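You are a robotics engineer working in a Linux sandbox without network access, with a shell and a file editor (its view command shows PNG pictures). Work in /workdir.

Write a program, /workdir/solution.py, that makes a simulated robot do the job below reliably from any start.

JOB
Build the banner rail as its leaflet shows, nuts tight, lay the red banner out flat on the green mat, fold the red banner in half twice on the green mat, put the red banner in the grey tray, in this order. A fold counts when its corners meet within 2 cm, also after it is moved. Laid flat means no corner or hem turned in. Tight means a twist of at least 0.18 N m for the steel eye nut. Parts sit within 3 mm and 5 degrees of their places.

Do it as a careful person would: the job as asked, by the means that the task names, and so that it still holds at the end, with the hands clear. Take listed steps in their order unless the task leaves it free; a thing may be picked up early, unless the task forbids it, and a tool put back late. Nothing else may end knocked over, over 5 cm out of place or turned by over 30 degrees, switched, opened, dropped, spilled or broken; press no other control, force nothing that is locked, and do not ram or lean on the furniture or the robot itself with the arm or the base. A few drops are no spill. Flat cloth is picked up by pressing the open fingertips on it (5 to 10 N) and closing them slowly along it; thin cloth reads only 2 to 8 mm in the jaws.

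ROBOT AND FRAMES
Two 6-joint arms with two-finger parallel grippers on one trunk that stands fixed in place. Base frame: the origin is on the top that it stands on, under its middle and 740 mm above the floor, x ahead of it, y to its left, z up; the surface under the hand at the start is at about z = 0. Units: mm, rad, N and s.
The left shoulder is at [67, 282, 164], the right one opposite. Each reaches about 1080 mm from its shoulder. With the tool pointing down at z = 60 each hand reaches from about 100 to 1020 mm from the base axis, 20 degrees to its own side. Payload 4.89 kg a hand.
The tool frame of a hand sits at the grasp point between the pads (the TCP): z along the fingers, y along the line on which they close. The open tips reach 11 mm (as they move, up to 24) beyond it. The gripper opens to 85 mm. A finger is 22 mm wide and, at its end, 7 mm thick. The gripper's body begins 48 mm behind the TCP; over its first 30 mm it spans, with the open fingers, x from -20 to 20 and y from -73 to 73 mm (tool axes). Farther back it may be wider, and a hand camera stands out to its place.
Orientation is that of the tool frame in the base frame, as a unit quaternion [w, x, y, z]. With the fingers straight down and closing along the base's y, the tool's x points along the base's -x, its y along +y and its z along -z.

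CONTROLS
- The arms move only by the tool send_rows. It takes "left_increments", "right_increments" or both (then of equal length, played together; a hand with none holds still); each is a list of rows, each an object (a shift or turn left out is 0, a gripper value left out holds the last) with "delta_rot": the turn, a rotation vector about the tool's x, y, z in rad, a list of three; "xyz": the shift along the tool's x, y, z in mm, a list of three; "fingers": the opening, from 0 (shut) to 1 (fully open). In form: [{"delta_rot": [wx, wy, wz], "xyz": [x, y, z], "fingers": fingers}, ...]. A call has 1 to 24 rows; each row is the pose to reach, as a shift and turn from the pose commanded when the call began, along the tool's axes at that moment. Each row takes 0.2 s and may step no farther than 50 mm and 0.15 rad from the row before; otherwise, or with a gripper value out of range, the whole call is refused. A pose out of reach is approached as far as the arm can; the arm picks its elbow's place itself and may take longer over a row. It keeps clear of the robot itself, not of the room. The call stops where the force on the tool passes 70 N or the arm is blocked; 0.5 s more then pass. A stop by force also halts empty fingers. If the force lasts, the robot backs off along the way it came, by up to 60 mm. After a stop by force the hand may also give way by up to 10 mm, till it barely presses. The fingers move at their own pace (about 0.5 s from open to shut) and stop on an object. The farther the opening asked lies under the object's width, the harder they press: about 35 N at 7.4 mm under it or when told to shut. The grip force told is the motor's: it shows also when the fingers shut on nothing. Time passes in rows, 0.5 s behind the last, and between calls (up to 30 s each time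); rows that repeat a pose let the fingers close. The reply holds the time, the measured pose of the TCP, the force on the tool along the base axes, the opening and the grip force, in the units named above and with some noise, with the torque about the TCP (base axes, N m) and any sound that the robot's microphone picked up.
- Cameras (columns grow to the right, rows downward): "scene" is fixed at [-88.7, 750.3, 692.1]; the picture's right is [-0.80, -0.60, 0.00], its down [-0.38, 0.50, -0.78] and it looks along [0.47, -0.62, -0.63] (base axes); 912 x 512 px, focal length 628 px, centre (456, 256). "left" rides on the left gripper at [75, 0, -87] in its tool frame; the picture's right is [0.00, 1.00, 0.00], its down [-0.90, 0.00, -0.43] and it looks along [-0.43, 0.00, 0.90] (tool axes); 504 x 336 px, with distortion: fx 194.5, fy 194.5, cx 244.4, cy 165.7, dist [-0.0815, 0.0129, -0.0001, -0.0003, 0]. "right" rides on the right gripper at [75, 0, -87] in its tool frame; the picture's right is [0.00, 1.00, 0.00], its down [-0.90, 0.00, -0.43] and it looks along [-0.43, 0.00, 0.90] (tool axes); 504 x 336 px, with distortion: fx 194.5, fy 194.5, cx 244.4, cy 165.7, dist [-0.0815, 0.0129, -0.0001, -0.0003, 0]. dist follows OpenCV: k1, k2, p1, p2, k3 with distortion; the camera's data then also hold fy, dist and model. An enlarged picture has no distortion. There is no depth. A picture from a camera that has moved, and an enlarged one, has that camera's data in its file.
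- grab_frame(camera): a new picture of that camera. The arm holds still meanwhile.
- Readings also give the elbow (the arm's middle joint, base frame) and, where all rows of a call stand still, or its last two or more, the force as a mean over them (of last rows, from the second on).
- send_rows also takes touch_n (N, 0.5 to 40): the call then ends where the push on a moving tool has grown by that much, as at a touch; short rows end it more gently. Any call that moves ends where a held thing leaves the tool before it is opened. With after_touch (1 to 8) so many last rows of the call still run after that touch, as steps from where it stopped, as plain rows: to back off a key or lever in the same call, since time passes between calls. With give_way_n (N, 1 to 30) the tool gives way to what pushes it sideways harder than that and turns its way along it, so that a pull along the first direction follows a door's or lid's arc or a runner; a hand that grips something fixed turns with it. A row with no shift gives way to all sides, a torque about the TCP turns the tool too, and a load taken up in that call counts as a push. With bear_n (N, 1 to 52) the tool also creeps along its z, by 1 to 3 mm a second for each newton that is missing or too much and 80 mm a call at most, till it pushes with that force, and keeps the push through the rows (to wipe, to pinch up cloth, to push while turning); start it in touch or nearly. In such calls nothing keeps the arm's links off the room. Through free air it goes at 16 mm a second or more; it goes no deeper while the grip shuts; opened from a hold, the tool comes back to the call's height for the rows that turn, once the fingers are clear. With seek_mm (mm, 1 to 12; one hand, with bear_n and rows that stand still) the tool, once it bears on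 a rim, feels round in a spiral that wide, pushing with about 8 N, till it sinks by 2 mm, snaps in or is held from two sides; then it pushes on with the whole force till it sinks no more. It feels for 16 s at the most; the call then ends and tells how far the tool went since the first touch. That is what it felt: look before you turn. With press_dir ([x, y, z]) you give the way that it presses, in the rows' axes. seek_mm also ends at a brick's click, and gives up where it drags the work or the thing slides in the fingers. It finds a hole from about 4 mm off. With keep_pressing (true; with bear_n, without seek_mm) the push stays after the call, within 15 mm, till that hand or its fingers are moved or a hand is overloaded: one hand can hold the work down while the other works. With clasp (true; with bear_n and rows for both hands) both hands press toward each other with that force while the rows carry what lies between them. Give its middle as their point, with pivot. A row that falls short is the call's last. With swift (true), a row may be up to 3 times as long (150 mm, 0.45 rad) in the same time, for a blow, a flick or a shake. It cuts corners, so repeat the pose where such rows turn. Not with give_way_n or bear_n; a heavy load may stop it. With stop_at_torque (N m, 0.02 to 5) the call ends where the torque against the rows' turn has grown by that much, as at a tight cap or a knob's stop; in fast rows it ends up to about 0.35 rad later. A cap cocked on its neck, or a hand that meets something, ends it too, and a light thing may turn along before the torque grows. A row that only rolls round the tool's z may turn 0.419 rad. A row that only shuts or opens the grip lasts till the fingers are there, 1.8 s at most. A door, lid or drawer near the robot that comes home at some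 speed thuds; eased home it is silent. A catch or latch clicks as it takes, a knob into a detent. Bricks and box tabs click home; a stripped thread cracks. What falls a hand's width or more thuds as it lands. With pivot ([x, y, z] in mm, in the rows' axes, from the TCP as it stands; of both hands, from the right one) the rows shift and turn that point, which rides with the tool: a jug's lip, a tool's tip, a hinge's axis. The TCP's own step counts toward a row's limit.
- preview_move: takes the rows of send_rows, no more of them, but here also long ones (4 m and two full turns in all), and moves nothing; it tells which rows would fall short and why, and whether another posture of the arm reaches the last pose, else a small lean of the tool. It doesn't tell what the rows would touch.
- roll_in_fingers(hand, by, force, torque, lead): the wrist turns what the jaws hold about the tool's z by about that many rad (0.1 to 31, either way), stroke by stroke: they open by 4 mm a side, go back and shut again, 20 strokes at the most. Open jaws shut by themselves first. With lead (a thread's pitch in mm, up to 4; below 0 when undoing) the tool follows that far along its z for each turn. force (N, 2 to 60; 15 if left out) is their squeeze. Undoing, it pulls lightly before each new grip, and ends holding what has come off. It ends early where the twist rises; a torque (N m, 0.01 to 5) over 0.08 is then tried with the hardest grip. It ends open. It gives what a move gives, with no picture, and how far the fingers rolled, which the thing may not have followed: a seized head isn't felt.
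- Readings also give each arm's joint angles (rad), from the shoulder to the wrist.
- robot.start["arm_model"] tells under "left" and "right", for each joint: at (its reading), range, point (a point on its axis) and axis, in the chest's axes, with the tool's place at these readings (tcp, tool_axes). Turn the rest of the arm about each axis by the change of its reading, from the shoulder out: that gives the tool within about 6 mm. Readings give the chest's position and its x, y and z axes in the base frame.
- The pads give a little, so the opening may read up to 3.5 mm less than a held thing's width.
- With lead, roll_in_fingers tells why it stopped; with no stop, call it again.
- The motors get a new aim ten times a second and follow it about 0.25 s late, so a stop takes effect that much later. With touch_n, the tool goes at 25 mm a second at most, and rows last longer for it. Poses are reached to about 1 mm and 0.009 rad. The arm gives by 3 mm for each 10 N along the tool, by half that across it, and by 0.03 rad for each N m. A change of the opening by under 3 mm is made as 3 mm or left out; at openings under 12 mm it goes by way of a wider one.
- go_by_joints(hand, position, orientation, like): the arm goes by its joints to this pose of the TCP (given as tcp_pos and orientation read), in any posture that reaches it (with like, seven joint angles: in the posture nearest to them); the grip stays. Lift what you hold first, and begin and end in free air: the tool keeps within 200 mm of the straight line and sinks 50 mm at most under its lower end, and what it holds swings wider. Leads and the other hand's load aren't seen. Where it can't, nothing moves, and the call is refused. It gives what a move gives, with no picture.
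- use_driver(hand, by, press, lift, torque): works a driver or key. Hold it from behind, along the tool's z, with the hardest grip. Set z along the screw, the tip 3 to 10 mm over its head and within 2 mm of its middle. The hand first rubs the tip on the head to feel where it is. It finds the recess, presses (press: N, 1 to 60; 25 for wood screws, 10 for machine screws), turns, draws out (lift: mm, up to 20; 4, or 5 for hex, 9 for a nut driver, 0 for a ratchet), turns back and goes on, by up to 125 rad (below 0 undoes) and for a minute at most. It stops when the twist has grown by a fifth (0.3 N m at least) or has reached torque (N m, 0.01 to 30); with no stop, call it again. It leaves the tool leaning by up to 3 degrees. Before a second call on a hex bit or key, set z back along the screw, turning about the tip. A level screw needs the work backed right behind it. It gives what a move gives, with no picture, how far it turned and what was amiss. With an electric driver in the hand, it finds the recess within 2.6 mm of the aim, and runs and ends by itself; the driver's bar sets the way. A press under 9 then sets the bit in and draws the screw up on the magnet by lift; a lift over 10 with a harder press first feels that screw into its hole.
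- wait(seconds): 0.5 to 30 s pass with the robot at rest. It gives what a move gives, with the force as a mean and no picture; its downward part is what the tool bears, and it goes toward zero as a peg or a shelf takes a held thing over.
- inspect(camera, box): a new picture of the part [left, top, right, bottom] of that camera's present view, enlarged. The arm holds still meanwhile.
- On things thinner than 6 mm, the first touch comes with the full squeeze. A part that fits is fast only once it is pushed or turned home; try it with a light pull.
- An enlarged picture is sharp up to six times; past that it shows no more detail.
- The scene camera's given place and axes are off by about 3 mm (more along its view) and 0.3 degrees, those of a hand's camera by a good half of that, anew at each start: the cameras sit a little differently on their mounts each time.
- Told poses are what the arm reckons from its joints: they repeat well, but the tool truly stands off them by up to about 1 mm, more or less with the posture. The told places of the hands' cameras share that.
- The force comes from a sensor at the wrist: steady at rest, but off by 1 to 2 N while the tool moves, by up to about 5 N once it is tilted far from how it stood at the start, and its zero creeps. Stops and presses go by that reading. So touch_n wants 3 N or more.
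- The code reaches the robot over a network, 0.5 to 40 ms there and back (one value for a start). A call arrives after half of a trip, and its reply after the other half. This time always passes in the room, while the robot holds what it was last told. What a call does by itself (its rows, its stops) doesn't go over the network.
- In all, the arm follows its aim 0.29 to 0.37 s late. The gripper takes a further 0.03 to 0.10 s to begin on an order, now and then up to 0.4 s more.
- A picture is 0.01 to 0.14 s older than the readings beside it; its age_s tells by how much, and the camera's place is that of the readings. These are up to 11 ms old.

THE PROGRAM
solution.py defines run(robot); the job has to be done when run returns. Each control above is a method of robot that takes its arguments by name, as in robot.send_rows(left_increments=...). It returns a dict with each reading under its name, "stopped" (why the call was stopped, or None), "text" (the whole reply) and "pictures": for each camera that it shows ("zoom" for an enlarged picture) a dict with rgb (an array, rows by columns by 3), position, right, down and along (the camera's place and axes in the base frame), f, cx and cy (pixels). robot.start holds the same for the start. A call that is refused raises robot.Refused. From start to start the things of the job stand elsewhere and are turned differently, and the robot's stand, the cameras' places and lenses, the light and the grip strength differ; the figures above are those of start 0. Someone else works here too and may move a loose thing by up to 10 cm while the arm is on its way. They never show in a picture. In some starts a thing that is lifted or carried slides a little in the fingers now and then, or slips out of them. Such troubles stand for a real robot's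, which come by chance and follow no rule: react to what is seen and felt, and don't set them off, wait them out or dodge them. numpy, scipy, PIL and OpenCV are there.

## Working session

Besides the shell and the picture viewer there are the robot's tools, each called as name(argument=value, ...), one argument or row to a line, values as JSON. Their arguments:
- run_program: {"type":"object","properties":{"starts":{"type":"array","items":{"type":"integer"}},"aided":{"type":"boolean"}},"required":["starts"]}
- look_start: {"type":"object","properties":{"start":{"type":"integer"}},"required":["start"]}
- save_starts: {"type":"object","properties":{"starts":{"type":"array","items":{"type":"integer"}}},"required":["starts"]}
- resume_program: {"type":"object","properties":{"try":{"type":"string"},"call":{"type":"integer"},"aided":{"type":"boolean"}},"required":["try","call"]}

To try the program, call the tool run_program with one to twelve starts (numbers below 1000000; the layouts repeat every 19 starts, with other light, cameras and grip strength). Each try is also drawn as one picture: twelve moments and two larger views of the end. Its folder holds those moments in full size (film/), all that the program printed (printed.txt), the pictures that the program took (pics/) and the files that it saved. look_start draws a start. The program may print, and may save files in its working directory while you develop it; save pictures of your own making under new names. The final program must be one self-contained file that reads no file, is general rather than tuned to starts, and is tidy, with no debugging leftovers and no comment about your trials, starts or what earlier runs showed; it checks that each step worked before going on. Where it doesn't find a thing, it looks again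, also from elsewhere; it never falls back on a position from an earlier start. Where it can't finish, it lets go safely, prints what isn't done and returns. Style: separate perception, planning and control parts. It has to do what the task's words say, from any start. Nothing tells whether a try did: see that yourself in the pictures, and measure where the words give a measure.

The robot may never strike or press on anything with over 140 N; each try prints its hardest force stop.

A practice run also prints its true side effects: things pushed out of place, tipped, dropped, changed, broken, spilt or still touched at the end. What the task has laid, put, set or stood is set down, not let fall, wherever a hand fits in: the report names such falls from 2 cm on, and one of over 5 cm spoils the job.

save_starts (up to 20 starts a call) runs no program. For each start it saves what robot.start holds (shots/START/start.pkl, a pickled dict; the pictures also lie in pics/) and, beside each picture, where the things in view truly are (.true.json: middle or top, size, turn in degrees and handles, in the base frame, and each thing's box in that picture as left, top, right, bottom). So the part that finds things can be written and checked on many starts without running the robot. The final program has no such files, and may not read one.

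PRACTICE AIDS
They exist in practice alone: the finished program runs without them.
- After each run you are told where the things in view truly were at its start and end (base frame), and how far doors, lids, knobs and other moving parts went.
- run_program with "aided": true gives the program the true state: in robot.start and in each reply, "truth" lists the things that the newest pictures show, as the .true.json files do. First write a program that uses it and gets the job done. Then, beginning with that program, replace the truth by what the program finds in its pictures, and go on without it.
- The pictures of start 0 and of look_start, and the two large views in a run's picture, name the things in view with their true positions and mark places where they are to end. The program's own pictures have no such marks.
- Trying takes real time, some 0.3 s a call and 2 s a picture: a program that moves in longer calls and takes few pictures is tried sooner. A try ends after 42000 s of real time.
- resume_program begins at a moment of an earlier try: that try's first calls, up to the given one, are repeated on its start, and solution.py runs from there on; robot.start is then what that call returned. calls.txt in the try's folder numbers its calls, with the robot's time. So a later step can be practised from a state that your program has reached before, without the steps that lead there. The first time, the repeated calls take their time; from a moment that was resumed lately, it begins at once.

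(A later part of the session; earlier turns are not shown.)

```bash
cd /workdir; cat src/30_banner.py; for f in dev/build.sh dev/hooks.py dev/f2.py dev/f3.py dev/v2.py dev/glib.py dev/bg.sh; do echo "#### $f"; cat $f; done
```

```text
# ======================================================================================
# Perception: the banner
# ======================================================================================

BANNER_SIZE, BANNER_TOP = vec(434, 275), 4.5
OUTLINE_STEP = 2.0
EAR_GAP = 8.5
BORDER_INSET = 17.0
# Stretches of the outline (from, to, allowed miss) in which a straight edge is sought beside a tip.
EDGE_FITS = ((8, 80, 2.6), (26, 90, 2.2), (8, 80, 4.0), (8, 54, 2.2), (6, 34, 2.0))
BLUNT_FITS = ((26, 90, 2.6), (44, 108, 2.6))

# An edge that leaves a tip: its direction, its normal into the cloth, how far it runs straight,
# and whether the border printed on the banner's front runs beside it.
Leg = namedtuple("Leg", "along normal length bordered")
# A place where the outline juts out. If it has two straight legs, xy is where they meet and gap how far
# the cloth stays from there. The first leg lies clockwise of the second; front tells which face is up.
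Tip = namedtuple("Tip", "xy angle inward legs gap front")


def redness(rgb):
    logs = np.log(rgb.astype(np.float32) + 4)
    return logs[..., 0] - logs[..., 1]


def fit_line(points):
    """A point on the best line, its direction from the first point to the last, and the worst miss."""
    middle = points.mean(0)
    along = np.linalg.svd(points - middle, full_matrices=False)[2][0]
    along = along * np.sign(along @ (points[-1] - points[0]))
    return middle, along, float(np.abs((points - middle) @ across(along)).max())


def meet(a, u, b, v):
    return a + u * ((b - a) @ across(v)) / (u @ across(v))


class Cloth:
    """The banner seen from above: its mask in a plan and its outline, counterclockwise."""

    def __init__(self, plan, mask):
        self.plan, self.mask, self.redness = plan, mask, redness(plan.rgb)
        green = plan.seen & (plan.colours()[0] < -0.4)
        self.front_redness = (np.median(self.redness[green]) if green.sum() > 100 else -0.4) + 1.41
        self.area, self.centre = mask.sum() * plan.pitch ** 2, plan.xy[mask].mean(0)
        self.cut_off = bool((morph(mask, cv2.MORPH_DILATE, 2) & ~np.pad(plan.seen[1:-1, 1:-1], 1)).any())
        self.depths = (ndimage.distance_transform_edt(mask) - ndimage.distance_transform_edt(~mask)) * plan.pitch
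        ring = max(cv2.findContours(mask.astype(np.uint8), cv2.RETR_EXTERNAL, cv2.CHAIN_APPROX_NONE)[0], key=len)
        ring = ndimage.gaussian_filter1d(plan.point(ring[::-1, 0]), 1.0, axis=0, mode="wrap")
        lengths = np.r_[0, np.cumsum(np.linalg.norm(np.diff(ring, axis=0), axis=1))]
        marks = np.arange(0, lengths[-1], OUTLINE_STEP)
        self.outline = np.stack([np.interp(marks, lengths, ring[:, k]) for k in (0, 1)], 1)

    def depth(self, points):
        """How far the points lie within the outline; below 0 outside."""
        return self.sample(self.depths, np.atleast_2d(points))

    def stretch(self, index, start, end):
        """The outline from start to end millimetres on from a point of it."""
        steps = np.arange(start, end + np.sign(end - start), np.sign(end - start) * OUTLINE_STEP) / OUTLINE_STEP
        return self.outline[(index + steps.astype(int)) % len(self.outline)]

    def sample(self, image, points):
        return ndimage.map_coordinates(image, np.moveaxis(self.plan.pixel(points), -1, 0)[::-1], order=1, mode="nearest")

    def straight_run(self, index, way, fits):
        """A point on the straight edge that leaves a point of the outline, its direction and its length."""
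        for start, end, slack in fits:
            point, along, miss = fit_line(self.stretch(index, way * start, way * end))
            if miss < slack:
                return point, along, end
        return point, along, 0

    def leg(self, xy, along, normal, length):
        steps = np.arange(26, np.clip(length, 34, 64), 3.0)[:, None, None]
        insets = (BORDER_INSET + np.arange(-5, 6, 1.0))[None, :, None]
        paleness = -self.sample(self.redness, xy + along * steps + normal * insets)
        beside = -self.sample(self.redness, xy + along * steps[:, 0] + normal * 7)
        return Leg(along, normal, length, bool(np.mean(paleness.max(1) - beside > 0.3) > 0.7))

    def tip_at(self, index):
        xy, gap = self.outline[index], 0.0
        close, beyond = ([self.straight_run(index, way, fits) for way in (1, -1)] for fits in (EDGE_FITS, BLUNT_FITS))
        for runs, skew, farthest in ((close, 0.3, 32), ((close[0], beyond[1]), 0.25, 45), ((beyond[0], close[1]), 0.25, 45),
                                     (close, 0.6, 32)):
            (a, u, length_u), (b, v, length_v) = runs
            angle = (heading(v) - heading(u)) % (2 * math.pi)
            if min(length_u, length_v) > 0 and abs(angle - math.pi / 2) < skew and norm(meet(a, u, b, v) - xy) < farthest:
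                xy = meet(a, u, b, v)
                gap = self.distance_to(xy)
                break
        near = self.mask & (np.linalg.norm(self.plan.xy - xy, axis=-1) < 60 + gap)
        legs = (self.leg(xy, u, across(u), length_u), self.leg(xy, v, -across(v), length_v))
        front = np.percentile(self.redness[near & (self.depths > 1)], 65) > self.front_redness
        return Tip(xy, angle, unit(self.plan.xy[near].mean(0) - xy), legs, gap, bool(front))

    def tips(self):
        back, ahead = (np.roll(self.outline, shift, 0) - self.outline for shift in (13, -13))
        angles = (np.arctan2(back[:, 1], back[:, 0]) - np.arctan2(ahead[:, 1], ahead[:, 0])) % (2 * math.pi)
        sharpest = (angles == ndimage.minimum_filter1d(angles, 33, mode="wrap")) & (angles < 2.6)
        tips = []
        for tip in sorted(map(self.tip_at, np.flatnonzero(sharpest)), key=cornerness, reverse=True):
            if all(norm(tip.xy - better.xy) > 15 for better in tips):
                tips.append(tip)
        return tips

    def distance_to(self, xy):
        return float(np.linalg.norm(self.outline - xy, axis=1).min())

    def handedness(self, tip):
        """1 if a long hem seems to leave a tip as its second leg, -1 if as its first, else 0."""
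        steps = np.arange(50, 470, 10.0)
        first, second = (10 * np.cumprod(self.depth(tip.xy + 12 * leg.normal + steps[:, None] * leg.along) > -0.06 * steps).sum()
                         for leg in tip.legs)
        return int(np.sign(second - first)) if max(first, second) > 280 else 0


def cornerness(tip):
    """How surely a tip is one of the banner's own corners, lying open: above 2 it can be trusted."""
    shorter, longer = sorted(leg.length for leg in tip.legs)
    borders = sum(leg.bordered for leg in tip.legs)
    score = 1.0 + min(shorter, 60) / 40 - (longer < 54) - tip.gap / 25 - max(0.0, abs(tip.angle - math.pi / 2) - 0.12) / 0.2
    return max(score, -1.0) + ((-2.0, -1.0, 2.0)[borders] if tip.front or borders else 0.0)


def find_cloth(view, mat, centre, half, pitch=1.5, z=BANNER_TOP):
    """The banner within half of centre, or None."""
    plan = Plan(view, centre, half, z, pitch)
    red = plan.seen & (plan.colours()[0] > 0.3)
    rgb = cv2.GaussianBlur(plan.rgb, (0, 0), 0.7)
    on_mat = plan.seen & (mat.outside(plan.xy) < -4) & ((redness(rgb) > 0.0) | (warmth(rgb) > 0.5))
    mask = morph(red, cv2.MORPH_CLOSE, 4 / pitch) | (on_mat & morph(red, cv2.MORPH_DILATE, 30 / pitch))
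    mask = largest(ndimage.binary_fill_holes(morph(mask, cv2.MORPH_OPEN, 1)))
    return Cloth(plan, mask) if mask.sum() * pitch ** 2 > 600 else None


class Sheet:
    """Four straight edges fitted to a cloth: corners far left, near left, near right and far right.

    Side k ends at corner k. A corner's gap is the cloth missing there, a side's dent how much it wavers.
    """

    def __init__(self, cloth, mat):
        box = box_round(cloth.plan, cloth.mask)
        frame = Box(box.xy, mat.angle + wrap(box.angle - mat.angle, math.pi / 2), (0, 0))
        local, self.cloth, self.dents, lines = frame.local(cloth.outline), cloth, [], []
        half = np.ptp(local, axis=0) / 2
        for axis, sign in ((1, -1), (0, 1), (1, 1), (0, -1)):
            along, out = local[:, 1 - axis], sign * local[:, axis]
            edge = (out > 0.3 * half[axis]) & (np.abs(along) < max(half[1 - axis] - 32, 0.5 * half[1 - axis]))
            points = cloth.outline[edge if edge.sum() > 5 else out > 0].astype(np.float32)
            dx, dy, x, y = cv2.fitLine(points, cv2.DIST_HUBER, 2.0, 0.01, 0.01).ravel()
            lines.append((vec(x, y), vec(dx, dy)))
            self.dents.append(float(np.ptp((points - (x, y)) @ vec(-dy, dx))))
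        self.corners = np.array([meet(*lines[k], *lines[(k + 1) % 4]) for k in range(4)])
        self.gaps = [self.gap_at(corner) for corner in self.corners]
        self.sides = np.linalg.norm(np.roll(self.corners, 1, 0) - self.corners, axis=1)
        self.skew = abs(norm(self.corners[0] - self.corners[2]) - norm(self.corners[1] - self.corners[3]))

    def gap_at(self, corner):
        cloth = self.cloth
        tip = cloth.tip_at(np.linalg.norm(cloth.outline - corner - 20 * unit(corner - cloth.centre), axis=1).argmin())
        return min(cloth.distance_to(corner), tip.gap or math.inf)

    def matches(self, size, slack, gap, dent):
        """Whether it is a rectangle of this size (far side first), within these limits."""
        return (np.abs(self.sides - np.tile(size, 2)).max() < slack and self.skew < 2 * slack
                and max(self.gaps) < gap and max(self.dents) < dent)

    def lies_on(self, box, margin=4.0):
        return box.outside(self.corners).max() < margin

    def is_open(self):
        return self.matches(BANNER_SIZE, 42, 27, 26)

    def is_flat(self):
        return self.matches(BANNER_SIZE, 9, EAR_GAP, 9.5)

    def is_halved(self):
        return self.matches(BANNER_SIZE * (0.5, 1) + 1, 13, 12, 14)

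    def is_quartered(self):
        size = BANNER_SIZE / 2 + (2, 0)
        return self.matches(size, 17, 16, 16) or self.matches(size[::-1], 17, 16, 16)


# ======================================================================================
# Perception: the tray
# ======================================================================================

TRAY_SIZE, TRAY_RIM, TRAY_FLOOR = vec(322, 222), 36.0, 4.0


def beside(mat):
    """Where the search for the tray begins."""
    return Box(mat.point(-430), mat.angle - math.pi / 2, TRAY_SIZE)


def find_tray(view, guess, half):
    """The tray within half of a guessed one, or None; what the picture leaves open stays as guessed."""
    plan = Plan(view, guess.xy, half + 220, TRAY_RIM, 4.0)
    hues, grey, light = plan.colours()
    plain = np.abs(hues) < 0.25
    known = view.shows(view.project(np.dstack([plan.xy, np.full(hues.shape, TRAY_RIM)])), past_fingers=True)
    tray, ground = plain & (grey > 0.6) & (light > -0.15), (hues < -0.4) | (plain & (grey < 0.35) & (light > -0.6))
    evidence = (known * (1.0 * tray - ground)).astype(np.float32)
    cut = np.ceil(np.ones(2) * half / plan.pitch).astype(int)
    best = (-math.inf,)
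    for turned in np.arange(-0.7, 0.71, 0.035):
        box = Box(guess.xy, guess.angle + turned, TRAY_SIZE)
        edges = [at_height(box.point(*(TRAY_SIZE / 2 - inset) * (i, j)), z)
                 for i in (-1, 1) for j in (-1, 1) for inset, z in ((0, TRAY_RIM), (6, 0.0))]
        pattern = cv2.fillConvexPoly(np.zeros(hues.shape, np.float32), cv2.convexHull(plan.cast(edges)), 1)
        scores = cv2.matchTemplate(evidence, pattern[cut[1]:-cut[1], cut[0]:-cut[0]], cv2.TM_CCORR)
        shifts = (np.stack(np.meshgrid(*map(np.arange, scores.shape[::-1])), -1) - cut) * plan.pitch
        scores = scores - 1.5 * np.linalg.norm(shifts, axis=-1) - 150 * abs(turned)
        best = max(best, (scores.max(), turned, *((peak(scores) - cut) * plan.pitch)))
    found = Box(guess.xy + best[2:], guess.angle + best[1], TRAY_SIZE)
    within = evidence[found.outside(plan.xy) < 0]
    return found if (within > 0).sum() > 0.2 * within.size and (within < 0).sum() < 0.06 * within.size else None
#### dev/build.sh
#!/bin/sh
cd /workdir; extra=""; for n in "$@"; do extra="$extra dev/$n.py"; done
cat src/*.py dev/hooks.py $extra > solution.py && python -c "import ast;ast.parse(open('solution.py').read())"
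#### dev/hooks.py

import pickle, time, sys, traceback
T0 = time.time(); PICN = [0]; TRUTH = {}
def log(*a):
    with open('log.txt', 'a') as f: print(*a, file=f)
def _who(skip=()):
    f = sys._getframe(2); names = []
    while f and len(names) < 2:
        n = f.f_code.co_name
        if n not in ('call', 'roll', 'play', 'follow', 'move', 'shift', 'travel', 'enlarge', 'spot', 'area', 'whole', 'reach', '<lambda>', '<listcomp>', '<genexpr>', '<dictcomp>', '_call', '_w') : names.append(n)
        f = f.f_back
    return '<'.join(names)
def f1(v): return '(' + ','.join('%.1f' % x for x in v) + ')'
LIMIT = [520]
_call0 = Arms.call; CALLN = [0]
def _call(self, control, **k):
    CALLN[0] += 1
    if self.state['time_s'] > LIMIT[0]: raise SystemError('dev time limit')
    try: r = _call0(self, control, **k)
    except Exception as e:
        log(CALLN[0], 'REFUSED', _who(), control, str(e)[:200]); raise
    tr = r.get('truth') or []
    tr = tr['things'] if isinstance(tr, dict) else tr
    TRUTH['now'] = tr
    if control in ('grab_frame', 'inspect'):
        pic = dict(r['pictures']['zoom' if control == 'inspect' else k['camera']]); PICN[0] += 1
        pic['png'] = cv2.imencode('.png', np.asarray(pic.pop('rgb')))[1]
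        name = '%03d_%s' % (PICN[0], _who().split('<')[0])
        pickle.dump({'pic': pic, 'truth': tr, 'hand': k['camera'], 'mount': TRUTH.get('mount', {}).get(k['camera']), 'state': {a: b for a, b in self.state.items() if a not in ('pictures', 'truth', 'text', 'arm_model')}}, open(name + '.pkl', 'wb'))
        log(CALLN[0], '  pic', name)
    elif control == 'preview_move':
        if not r['text'].startswith('every'): log(CALLN[0], '  no', _who(), r['text'][:110].replace('\n', ' '))
    else:
        hs = [h for h in HANDS if h + '_increments' in k or k.get('hand') == h] or HANDS
        opt = ' '.join('%s=%.2g' % (a, b) for a, b in k.items() if isinstance(b, (int, float)) and a != 'swift')
        for key in r:
            if 'sound' in key and r[key]: log('   SOUND', r[key])
        s = (r['stopped'] or ''); s = s.split('): ')[-1][:45] if s else ''
        log(CALLN[0], r['time_s'], _who(), opt, *['%s%s F%s T%.2f j%.2f w%.1f' % (h[0], f1(r[h + '_tcp_pos']), f1(r.get(h + '_mean force', r[h + '_ft_force'])), r[h + '_ft_torque'][2], r[h + '_joint angles'][-1], r[h + '_width']) for h in hs], ('STOP ' + s) if s else '')
    return r
Arms.call = _call
_eyes0 = Eyes.__init__
def _eyes(self, arms):
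    _eyes0(self, arms); TRUTH['mount'] = self.mount
Eyes.__init__ = _eyes
def show(x):
    if isinstance(x, Sighting): return '[%s %s %.0f s%.2f]' % (x.kind, f1(x.xy), math.degrees(x.angle), x.score)
    if isinstance(x, Box): return '[box %s %.1f %s]' % (f1(x.xy), math.degrees(x.angle), f1(x.size))
    if isinstance(x, Grasp): return '[grasp %s %s o%.0f yaw%.2f lean%.2f>%.2f]' % (x.part.kind, x.hand, x.hold.offset, x.yaw, x.lean, x.towards)
    if isinstance(x, np.ndarray): return f1(x.ravel()[:12])
    if isinstance(x, (list, tuple)): return '(' + ' '.join(show(y) for y in x) + ')'
    if isinstance(x, float): return '%.2f' % x
    return str(x)[:150]
def trace(owner, *names):
    for name in names:
        def make(fn, name):
            def _w(*a, **k):
                r = fn(*a, **k); log('   =', name, show(r)); return r
            return _w
        if owner is None: globals()[name] = make(globals()[name], name)
        else: setattr(owner, name, make(getattr(owner, name), name))
def truths(*keys):
    log('   truth', *['%s%s/%s/%s' % (t['name'].split()[-1], f1(t.get('centre', t.get('top'))), t.get('yaw'), t.get('tilt')) for t in TRUTH.get('now', []) if any(k in t['name'] for k in keys)])
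def guarded(go):
    def run(robot):
        try: go(robot)
        except Exception: log(traceback.format_exc())
        log('real', time.time() - T0)
    return run

def print(*a, file=None):
    if file is None: log('   PRINT', *a)
    else: file.write(' '.join(map(str, a)) + '\n')
#### dev/f2.py

def print(*a, file=None):
    if file is None: log('   PRINT', *a)
    else: file.write(' '.join(map(str, a)) + '\n')
def banner():
    for t in TRUTH.get('now', []):
        if t['name']=='red banner': return t
def corners(): return np.array(banner()['own_corners'],float)
def spread():
    t=banner()
    if not t: return -1
    c=corners(); return max(norm(a-b) for a in c for b in c)
def pairs():
    t=banner()
    if not t: return -1
    c=corners(); d=lambda i,j:norm(c[i]-c[j])
    return min(max(d(0,1),d(2,3)),max(d(0,3),d(1,2)))
def logc(tag):
    t=banner()
    if t: log('   C',tag,*[f1(c).replace('.0','') for c in t['own_corners']],'open',t['lies_open'],'top',t['top_z'])
def after(owner,name,fn):
    f0=getattr(owner,name)
    def _w(*a,**k):
        r=f0(*a,**k); fn(a,r); return r
    setattr(owner,name,_w)
def before(owner,name,fn):
    f0=getattr(owner,name)
    def _w(*a,**k):
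        fn(a); return f0(*a,**k)
    setattr(owner,name,_w)
def showp(p): return '[%s %s in%.0f yaw%.2f]'%(p.hand[0],f1(p.spot),math.degrees(heading(p.inward)),p.yaw)
def _survey(a,r):
    logc('survey'); t=banner(); tag=''
    if t: tag='/S%.0f'%spread() if spread()<80 else '/P%.0f'%pairs() if pairs()<70 else '/o%.2f'%t['lies_open'] if isinstance(t['lies_open'],float) else ''
    log('   = STEP survey area %.2f%s'%(r.area/BANNER_SIZE.prod(),tag))
after(Fingers,'survey',_survey)
after(Sheet,'__init__',lambda a,r:log('   = sheet sides',f1(a[0].sides),'gaps',f1(a[0].gaps),'dents',f1(a[0].dents),'skew %.0f'%a[0].skew,*map(f1,a[0].corners)))
before(Fingers,'pinch',lambda a:log('   = pinch',*map(showp,a[1])))
after(Fingers,'pinch',lambda a,r:logc('pinched %s'%r))
before(Fingers,'unpinch',lambda a:logc('laid'))
before(Fingers,'draw_off',lambda a:logc('laid'))
before(Fingers,'slide',lambda a:log('   = slide',*['%s%s+%s'%(s.hand[0],f1(s.spot),f1(s.shift)) for s in a[1]]))
before(Fingers,'slide',lambda a:log('   = STR') if len(a[1])==2 else log('   = SCR') if len(a)>2 else None)
after(Spreader,'tauten',lambda a,r:logc('taut %.0f'%r))
after(Spreader,'take_first_corner',lambda a,r:log('   = COR'))
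after(Spreader,'take_opposite_corner',lambda a,r:log('   = OPP' if r else '   = NOOPP'))
after(Spreader,'take_next_corner',lambda a,r:log('   = NXT%.0f'%math.degrees(a[1].slant) if r else '   = NONXT'))
after(Spreader,'by_hem',lambda a,r:r and log('   = HEM%+d'%a[0].held_side))
after(Spreader,'look_from_left',lambda a,r:(logc('look'),r and log('   = tips',*['%s k%.1f d%.0f'%(f1(t.xy),cornerness(t),norm(at_height(t.xy,4)-a[0].fingers.tips('right'))) for t in r.tips()])))
before(Folder,'first_fold',lambda a:log('   = FLAT'))
before(Folder,'second_fold',lambda a:log('   = FOLD2'))
before(Stower,'stow',lambda a:log('   = STOW'))
after(Stower,'survey',lambda a,r:(logc('tray'),log('   = END/S%.0f'%spread())))
def variants(robot): pass
def go(robot):
    arms=Arms(robot); eyes=Eyes(arms); scene=Scene(); variants(robot)
    arms.travel({'left':(vec(400,400,330),tool(0)),'right':OVERVIEW},330)
    view=eyes.whole('right'); scene.mat=mat=find_mat([view]); scene.leaflet=arms.leaflet=find_leaflet(view,mat)
    scene.tray=find_tray(view,beside(mat),vec(260,200)); log('mat',show(mat),'tray',show(scene.tray))
    scene.rail=Box(on_mat(mat,0,335),0,RAIL_SIZE)
    BannerJob(arms,eyes,scene).do(); log('DONE')
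LIMIT[0]=250
run=guarded(go)
#### dev/f3.py

V={}
def ordered(): return corners()[V['order']]
def logs(tag,out=None):
    if not banner(): return log('   = S',tag,'unseen')
    c=ordered(); out=V.get('out',vec(1,0)); q=(c[:,:2]-c[1,:2])@np.array([out,across(out)]).T
    log('   = SPR %s/S%.0f'%(tag,spread())); log('   rel',tag,*['%s(%.0f,%.0f,z%.0f)'%(n,*q[k],c[k,2]) for n,k in (('Tt',3),('Bt',0),('Bb',1),('Tb',2))])
def closeup(job,xy,yaw=0.0):
    arms,eyes=job.fingers.arms,job.fingers.eyes
    arms.travel({'right':aloft('right',at_height(xy+35*direction(yaw),150),yaw)},140,opening=44); eyes.area('right',xy,70,8)
def square(job,sheet,tag,floor):
    fingers,arms=job.fingers,job.fingers.arms; c=ordered()[:,:2]; m=c.mean(0)
    k=min((k for k in range(4) if sheet.sides[k]>sheet.sides.mean()),key=lambda k:norm((sheet.corners[k]+sheet.corners[k-1])/2-m))
    out=V['out']=-across(unit(sheet.corners[k]-sheet.corners[k-1])); side=across(out); logs(tag)
    closeup(job,m+side*25-out*15)
    for tilt,force,drift in V[tag]:
        c=ordered()[:,:2]; lag=max(c[0]@out,c[1]@out)-c[3]@out; stroke=min(14,lag-6)
        if stroke<3: break
        w=stroke+12; spot=c[3]+out*(stroke+1-w/2)+side*(18+max(0,(c[0]-c[3])@side))
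        yaw=heading(side)+math.pi*(side@(1,0.5)<0); axes=leaned(tool(yaw),heading(-out),tilt)
        low=at_height(spot,floor+20)-finger_reach(w)*axes[:,2]
        arms.travel({'right':(low+60*UP,axes)},110,opening=w); arms.move('right',low,step=30)
        p,r=arms.aim['right']; t0=np.array(arms.state['right_ft_torque'])
        arms.play({'right':[(p,r,None)]*8},bear_n=force); t=np.array(arms.state['right_ft_torque'])-t0; F=arms.force('right')
        log('   sq lag %.0f stroke %.0f tilt %.2f F%d drift %d lever %.1f'%(lag,stroke,tilt,force,drift,-1000*t[:2]@side/max(F[2],1))); logs('pressed')
        p,r=arms.aim['right']
        arms.play({'right':[(p-at_height(out,0)*drift*stroke/2*s,r,w-stroke*s) for s in (1/3,2/3,1,1,1)]},bear_n=force); logs('closed')
        fingers.rise(['right'],40); logs('sq')
    closeup(job,m+side*25-out*15); logs('end')
def _pinched(a,r):
    if V.get('look'): a[0].eyes.whole('right'); a[0].eyes.whole('left')
after(Fingers,'pinch',_pinched)
before(Fingers,'draw_off',lambda a:V.get('out') is not None and logs('laid'))
def go(robot):
    arms=Arms(robot); eyes=Eyes(arms); scene=Scene(); variants(robot)
    arms.travel({'left':(vec(400,400,330),tool(0)),'right':OVERVIEW},330)
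    view=eyes.whole('right'); scene.mat=mat=find_mat([view]); scene.leaflet=arms.leaflet=find_leaflet(view,mat)
    scene.tray=find_tray(view,beside(mat),vec(260,200)); log('mat',show(mat),'tray',show(scene.tray))
    scene.rail=Box(on_mat(mat,0,335),0,RAIL_SIZE); job=BannerJob(arms,eyes,scene); fingers=job.fingers
    while True:
        try:
            sheet=Sheet(fingers.survey(),mat)
            if sheet.lies_on(mat,8) and (sheet.is_flat() or job.spreader.slides>=2 and sheet.matches(BANNER_SIZE,14,EAR_GAP,14)): break
            job.spreader.improve(sheet)
        except Mishap as e: print(e); fingers.recover()
    V['order']=[int(np.linalg.norm(corners()[:,:2]-q,axis=1).argmin()) for q in sheet.corners] if banner() else [0,1,2,3]
    job.folder.first_fold(sheet)
    for attempt in range(3):
        sheet=Sheet(fingers.survey(),mat); log('   = HAL%d'%sheet.is_halved())
        if banner(): c=ordered(); log('   e far',f1(c[3]-c[0]),'near',f1(c[2]-c[1]),'Bmid',f1((c[0]+c[1])/2),'Tmid',f1((c[2]+c[3])/2))
        if not attempt: closeup(job,sheet.corners[3]+(-25,25)); closeup(job,sheet.corners[2]+(25,25))
        V['look']=1
        try: job.folder.second_fold(sheet); break
        except Mishap as e: print(e); fingers.recover()
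    V['look']=0; sheet=Sheet(fingers.survey(),mat); log('   = QUA%d'%sheet.is_quartered())
    if banner(): square(job,sheet,'mat',MAT_TOP)
    sheet=Sheet(fingers.survey(),mat); V['look']=1
    job.stower.stow(sheet); sheet=Sheet(job.stower.survey(),scene.tray); log('   = QUA%d'%sheet.is_quartered())
    if banner(): square(job,sheet,'tray',TRAY_FLOOR)
    job.stower.survey(); log('DONE')
LIMIT[0]=235
run=guarded(go)
#### dev/v2.py
KEYS=[(545.5,320.5),(544.2,272.2),(573.0,318.3),(547.0,343.0),(547.8,261.7),(529.1,252.8),(535.5,343.2),(536.0,347.6),(559.7,336.6),(559.9,276.7),(559.9,317.5),(602.3,261.5)]
def variants(robot):
    p=robot.start['right_tcp_pos']; i=int(np.argmin([abs(a-p[0])+abs(b-p[2]) for a,b in KEYS])); k,L=i%4,i//4
    Folder.SKEW=(0,20,35,50)[k]; Folder.OFFSET=(3,7)[(k+L)%2]; Folder.FOLD_OPENING=(76,76,66)[i%3]
    Stower.GRIP=((56,10),(56,0),(80,14),(40,0))[(k+L)%4]
    Q=[(0.06,20,-1),(0.11,10,-1),(0.11,20,0),(0.06,10,0)]; j=(k+2*L+L//2)%4
    V['mat']=[Q[j],Q[(j+1)%4]]; V['tray']=[Q[(j+2)%4],Q[(j+3)%4]]
    log('   = VAR%d:sk%d/o%d/w%d/%d,%d'%(i,Folder.SKEW,Folder.OFFSET,Folder.FOLD_OPENING,*Stower.GRIP))
#### dev/glib.py
def banner():
    for t in TRUTH.get('now', []):
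        if t['name']=='red banner': return t
def corners(): return np.array(banner()['own_corners'],float)
def logc(tag):
    t=banner()
    if t: log('   C',tag,*[f1(c).replace('.0','') for c in t['own_corners']],'open',t['lies_open'],'top',t['top_z'])
def setup(robot):
    arms=Arms(robot); eyes=Eyes(arms); scene=Scene()
    eyes.whole('right')
    t=[t for t in TRUTH['now'] if t['name']=='green mat'][0]
    scene.mat=mat=Box(t['top'][:2],math.pi/2,MAT_SIZE)
    scene.leaflet=arms.leaflet=find_leaflet(eyes.whole('right'),mat)
    scene.rail=Box(on_mat(mat,0,335),0,RAIL_SIZE)
    return arms,eyes,scene,Fingers(arms,eyes,scene)
#### dev/bg.sh
#!/bin/sh
cd /workdir; cat src/*.py dev/hooks.py dev/glib.py dev/$1.py > solution.py; python -m py_compile solution.py
```

```bash
cd /workdir; sed -n '/= FLAT/,$p' runs/030_start88/log.txt | cut -c1-220 | head -70; sed -n 55,62p runs/030_start88/calls.txt | cut -c1-200
```

```text
   = FLAT
   = pinch [l (522.7,-90.4) in-90 yaw0.00] [r (263.9,-90.8) in90 yaw0.00]
50 74.8 come_down<pinch  l(533.2,-90.4,103.2) F(-0.6,-0.1,0.5) T0.02 j0.61 w50.9 r(253.9,-90.4,104.3) F(-0.1,0.6,0.9) T0.02 j0.73 w50.9 
51   pic 013_expect_unmoved
52 76.1 come_down<pinch  l(525.2,-89.8,30.8) F(0.1,-0.4,0.2) T0.01 j0.62 w50.5 r(261.0,-90.6,30.9) F(0.0,0.3,1.0) T0.01 j0.71 w50.9 
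53 79.9 press<pinch bear_n=7 l(525.4,-90.5,27.6) F(0.1,-0.4,6.7) T0.01 j0.62 w2.3 r(262.1,-90.0,29.4) F(-0.6,-0.4,6.5) T0.02 j0.71 w2.3 
54 81.2 rise<pinch  l(525.2,-90.2,51.8) F(-0.3,-0.1,0.2) T0.01 j0.62 w2.3 r(261.8,-90.2,55.1) F(-0.2,-0.1,0.7) T0.00 j0.71 w2.3 
   C pinched True (528,104,4) (253,100,12) (251,-285,4) (523,-286,4) open 0.89 top 45.0
55 86.7 carry<drape  l(531.6,5.3,46.8) F(0.4,1.3,-0.8) T-0.02 j0.27 w2.3 r(268.0,5.3,48.2) F(-1.4,0.8,1.9) T0.14 j1.09 w2.3 
56 87.6 carry<drape  l(535.4,26.3,30.9) F(0.2,1.3,-0.5) T-0.02 j0.22 w2.3 r(272.3,27.5,32.2) F(-0.1,0.8,1.7) T0.03 j1.11 w2.3 
   C laid (537,-189,4) (260,-186,4) (260,-187,6) (534,-188,6) open 0.49 top 25.0
57 89.4 draw_off<drape  l(535.3,61.5,97.1) F(0.1,1.8,-0.8) T0.02 j0.14 w18.2 r(272.6,61.6,98.0) F(-1.2,1.3,0.9) T0.09 j1.12 w18.2 
58 91.5 look_over<survey  l(403.9,293.7,279.0) F(-0.4,-0.2,0.3) T0.01 j-0.03 w44.5 r(315.2,-336.6,253.5) F(0.0,0.9,0.0) T0.00 j-0.18 w44.5 
59 92.9 look_over<survey  l(404.2,293.8,278.8) F(-0.2,0.2,0.3) T0.01 j-0.03 w44.5 r(354.5,-146.4,369.8) F(-0.5,0.9,0.2) T-0.01 j0.41 w44.5 
60   pic 014_survey
   C survey (537,-189,4) (260,-186,4) (260,-187,6) (534,-188,6) open 0.5 top 9.0
   = STEP survey area 0.52/P4
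   = sheet sides (219.3,282.9,219.1,277.1) gaps (3.1,1.1,2.8,1.6) dents (2.9,3.1,1.3,3.0) skew 12 (548.6,32.8) (265.6,33.0) (260.6,-186.0) (537.6,-186.2)
   = HAL1
   e far (-3.0,1.0,2.0) near (0.0,-1.0,2.0) Bmid (398.5,-187.5,4.0) Tmid (397.0,-187.5,6.0)
61 94.7 closeup<go  r(548.3,-161.9,173.2) F(-0.5,0.0,0.6) T0.00 j0.24 w44.5 
62   pic 015_closeup
63 97.0 closeup<go  r(321.3,-160.5,173.4) F(0.3,0.5,0.3) T0.00 j0.41 w44.5 
64   pic 016_closeup
   = FOLD2
   = pinch [l (407.0,12.9) in-0 yaw-1.58] [r (406.2,-164.1) in180 yaw1.57]
65 99.1 come_down<pinch  l(407.0,31.8,94.7) F(-0.1,0.7,0.4) T0.03 j-1.07 w76.4 r(406.5,-182.5,95.6) F(0.0,0.2,0.9) T0.01 j-1.42 w76.4 
66   pic 017_expect_unmoved
67 100.4 come_down<pinch  l(407.0,18.8,27.9) F(-0.1,0.6,0.3) T0.01 j-1.04 w76.4 r(405.7,-168.8,29.1) F(0.5,0.0,0.1) T0.02 j-1.38 w76.4 
68 110.0 press<pinch bear_n=7 l(407.0,17.6,29.5) F(-1.4,0.0,7.9) T-0.01 j-1.04 w6.8 r(407.5,-168.7,31.5) F(0.4,0.3,7.9) T-0.04 j-1.37 w11.8 
69 111.9 rise<pinch  l(406.8,18.3,55.2) F(-0.1,0.6,-0.4) T0.00 j-1.04 w4.2 r(407.3,-168.7,56.5) F(0.5,0.4,-0.5) T-0.03 j-1.37 w11.0 
   C pinched True (508,-186,4) (291,-178,4) (296,-181,6) (504,-185,6) open 0.38 top 64.0
70   pic 018__pinched
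71   pic 019__pinched
72 116.8 carry<drape  l(365.4,-108.2,31.9) F(0.1,1.8,-0.9) T-0.16 j-0.77 w4.2 r(373.4,-292.8,34.9) F(-0.6,0.7,0.7) T-0.05 j-1.71 w11.0 
   C laid (561,-210,9) (448,-223,4) (491,-306,4) (487,-305,6) open 0.28 top 40.0
73 118.6 draw_off<drape  l(330.7,-108.4,98.2) F(-0.3,1.7,-1.8) T-0.11 j-0.72 w17.9 r(340.8,-290.5,101.9) F(-0.4,-0.1,-0.5) T-0.02 j-1.67 w18.2 
74 121.7 look_over<survey  l(403.5,292.7,280.4) F(-0.1,-0.2,0.3) T0.01 j-0.02 w44.1 r(314.9,-337.3,253.0) F(0.1,0.4,0.5) T0.01 j-0.18 w44.5 
75 123.5 look_over<survey  l(403.7,292.9,280.4) F(-0.3,0.3,0.4) T0.00 j-0.02 w44.1 r(353.5,-147.0,369.8) F(-0.1,-0.1,0.8) T0.00 j0.41 w44.5 
76   pic 020_survey
   C survey (562,-210,8) (448,-223,4) (491,-306,4) (475,-312,5) open 0.31 top 32.0
   = STEP survey area 0.32/o0.31
   = sheet sides (124.8,191.4,292.9,212.3) gaps (22.1,3.2,4.0,3.4) dents (70.2,58.2,5.4,50.4) skew 54 (531.6,-119.2) (345.4,-75.3) (357.2,-368.0) (529.4,-244.0)
   = QUA0
   = SPR mat/S134
   rel mat Tt(88,-30,z5) Bt(56,100,z8) Bb(0,0,z4) Tb(92,-14,z4)
77 125.0 closeup<square  r(540.2,-236.6,173.4) F(-1.1,0.1,0.5) T0.00 j0.10 w44.5 
78   pic 021_closeup
79 125.9 closeup<square  r(540.5,-236.4,174.3) F(-1.2,0.7,-0.1) T-0.01 j0.10 w44.5 
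80   pic 022_closeup
   = SPR end/S134
   rel end Tt(88,-30,z5) Bt(56,100,z8) Bb(0,0,z4) Tb(92,-14,z4)
81 127.4 look_over<survey  l(403.8,293.1,280.3) F(-0.6,-0.2,0.7) T0.01 j-0.02 w44.1 r(353.4,-146.5,370.2) F(-0.4,0.1,-0.8) T0.00 j0.42 w44.5 
82   pic 023_survey
   C survey (562,-210,8) (448,-223,4) (491,-306,4) (475,-312,5) open 0.31 top 32.0
   = STEP survey area 0.32/o0.31
   = sheet sides (123.2,187.0,293.0,217.2) gaps (19.6,3.2,3.7,4.9) dents (74.3,57.7,4.2,50.5) skew 52 (527.4,-118.3) (345.5,-75.1) (356.3,-367.9) (532.9,-241.4)
   = STOW
83 130.2 look_over<find_tray  l(404.1,293.1,280.3) F(-0.2,0.0,0.7) T0.01 j-0.02 w44.1 r(442.9,-576.5,340.2) F(-0.6,0.7,0.5) T0.02 j-0.71 w44.5 
84   pic 024_find_tray
   = pinch [r (367.9,-220.9) in2 yaw-1.53]
85 132.4 come_down<pinch  l(403.9,293.1,280.2) F(-0.6,0.0,0.3) T0.01 j-0.02 w39.9 r(367.0,-219.9,105.1) F(0.0,0.2,0.5) T0.01 j1.74 w40.3 
86   pic 025_expect_unmoved
87 133.7 come_down<pinch  r(366.5,-220.4,39.0) F(-0.2,0.4,0.5) T0.01 j1.74 w40.3 
88 137.4 press<pinch bear_n=7 r(387.1,-218.9,29.2) F(-5.2,-0.9,22.8) T0.01 j1.73 w2.3 
89 138.6 rise<pinch  r(386.3,-218.4,61.4) F(-0.1,0.4,-0.7) T-0.01 j1.73 w2.3 
   C pinched True (564,-211,6) (447,-222,4) (483,-305,4) (471,-312,5) open 0.28 top 60.0
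90   pic 026__pinched
91   pic 027__pinched
92 141.9 carry<stow  r(382.6,-414.7,85.9) F(-1.2,0.3,0.0) T-0.03 j-0.51 w2.3 
55 86.7 s send_rows
56 87.6 s send_rows
57 89.4 s send_rows
58 91.5 s send_rows
59 92.9 s send_rows
60 92.9 s inspect
61 94.7 s send_rows
62 94.7 s inspect
```

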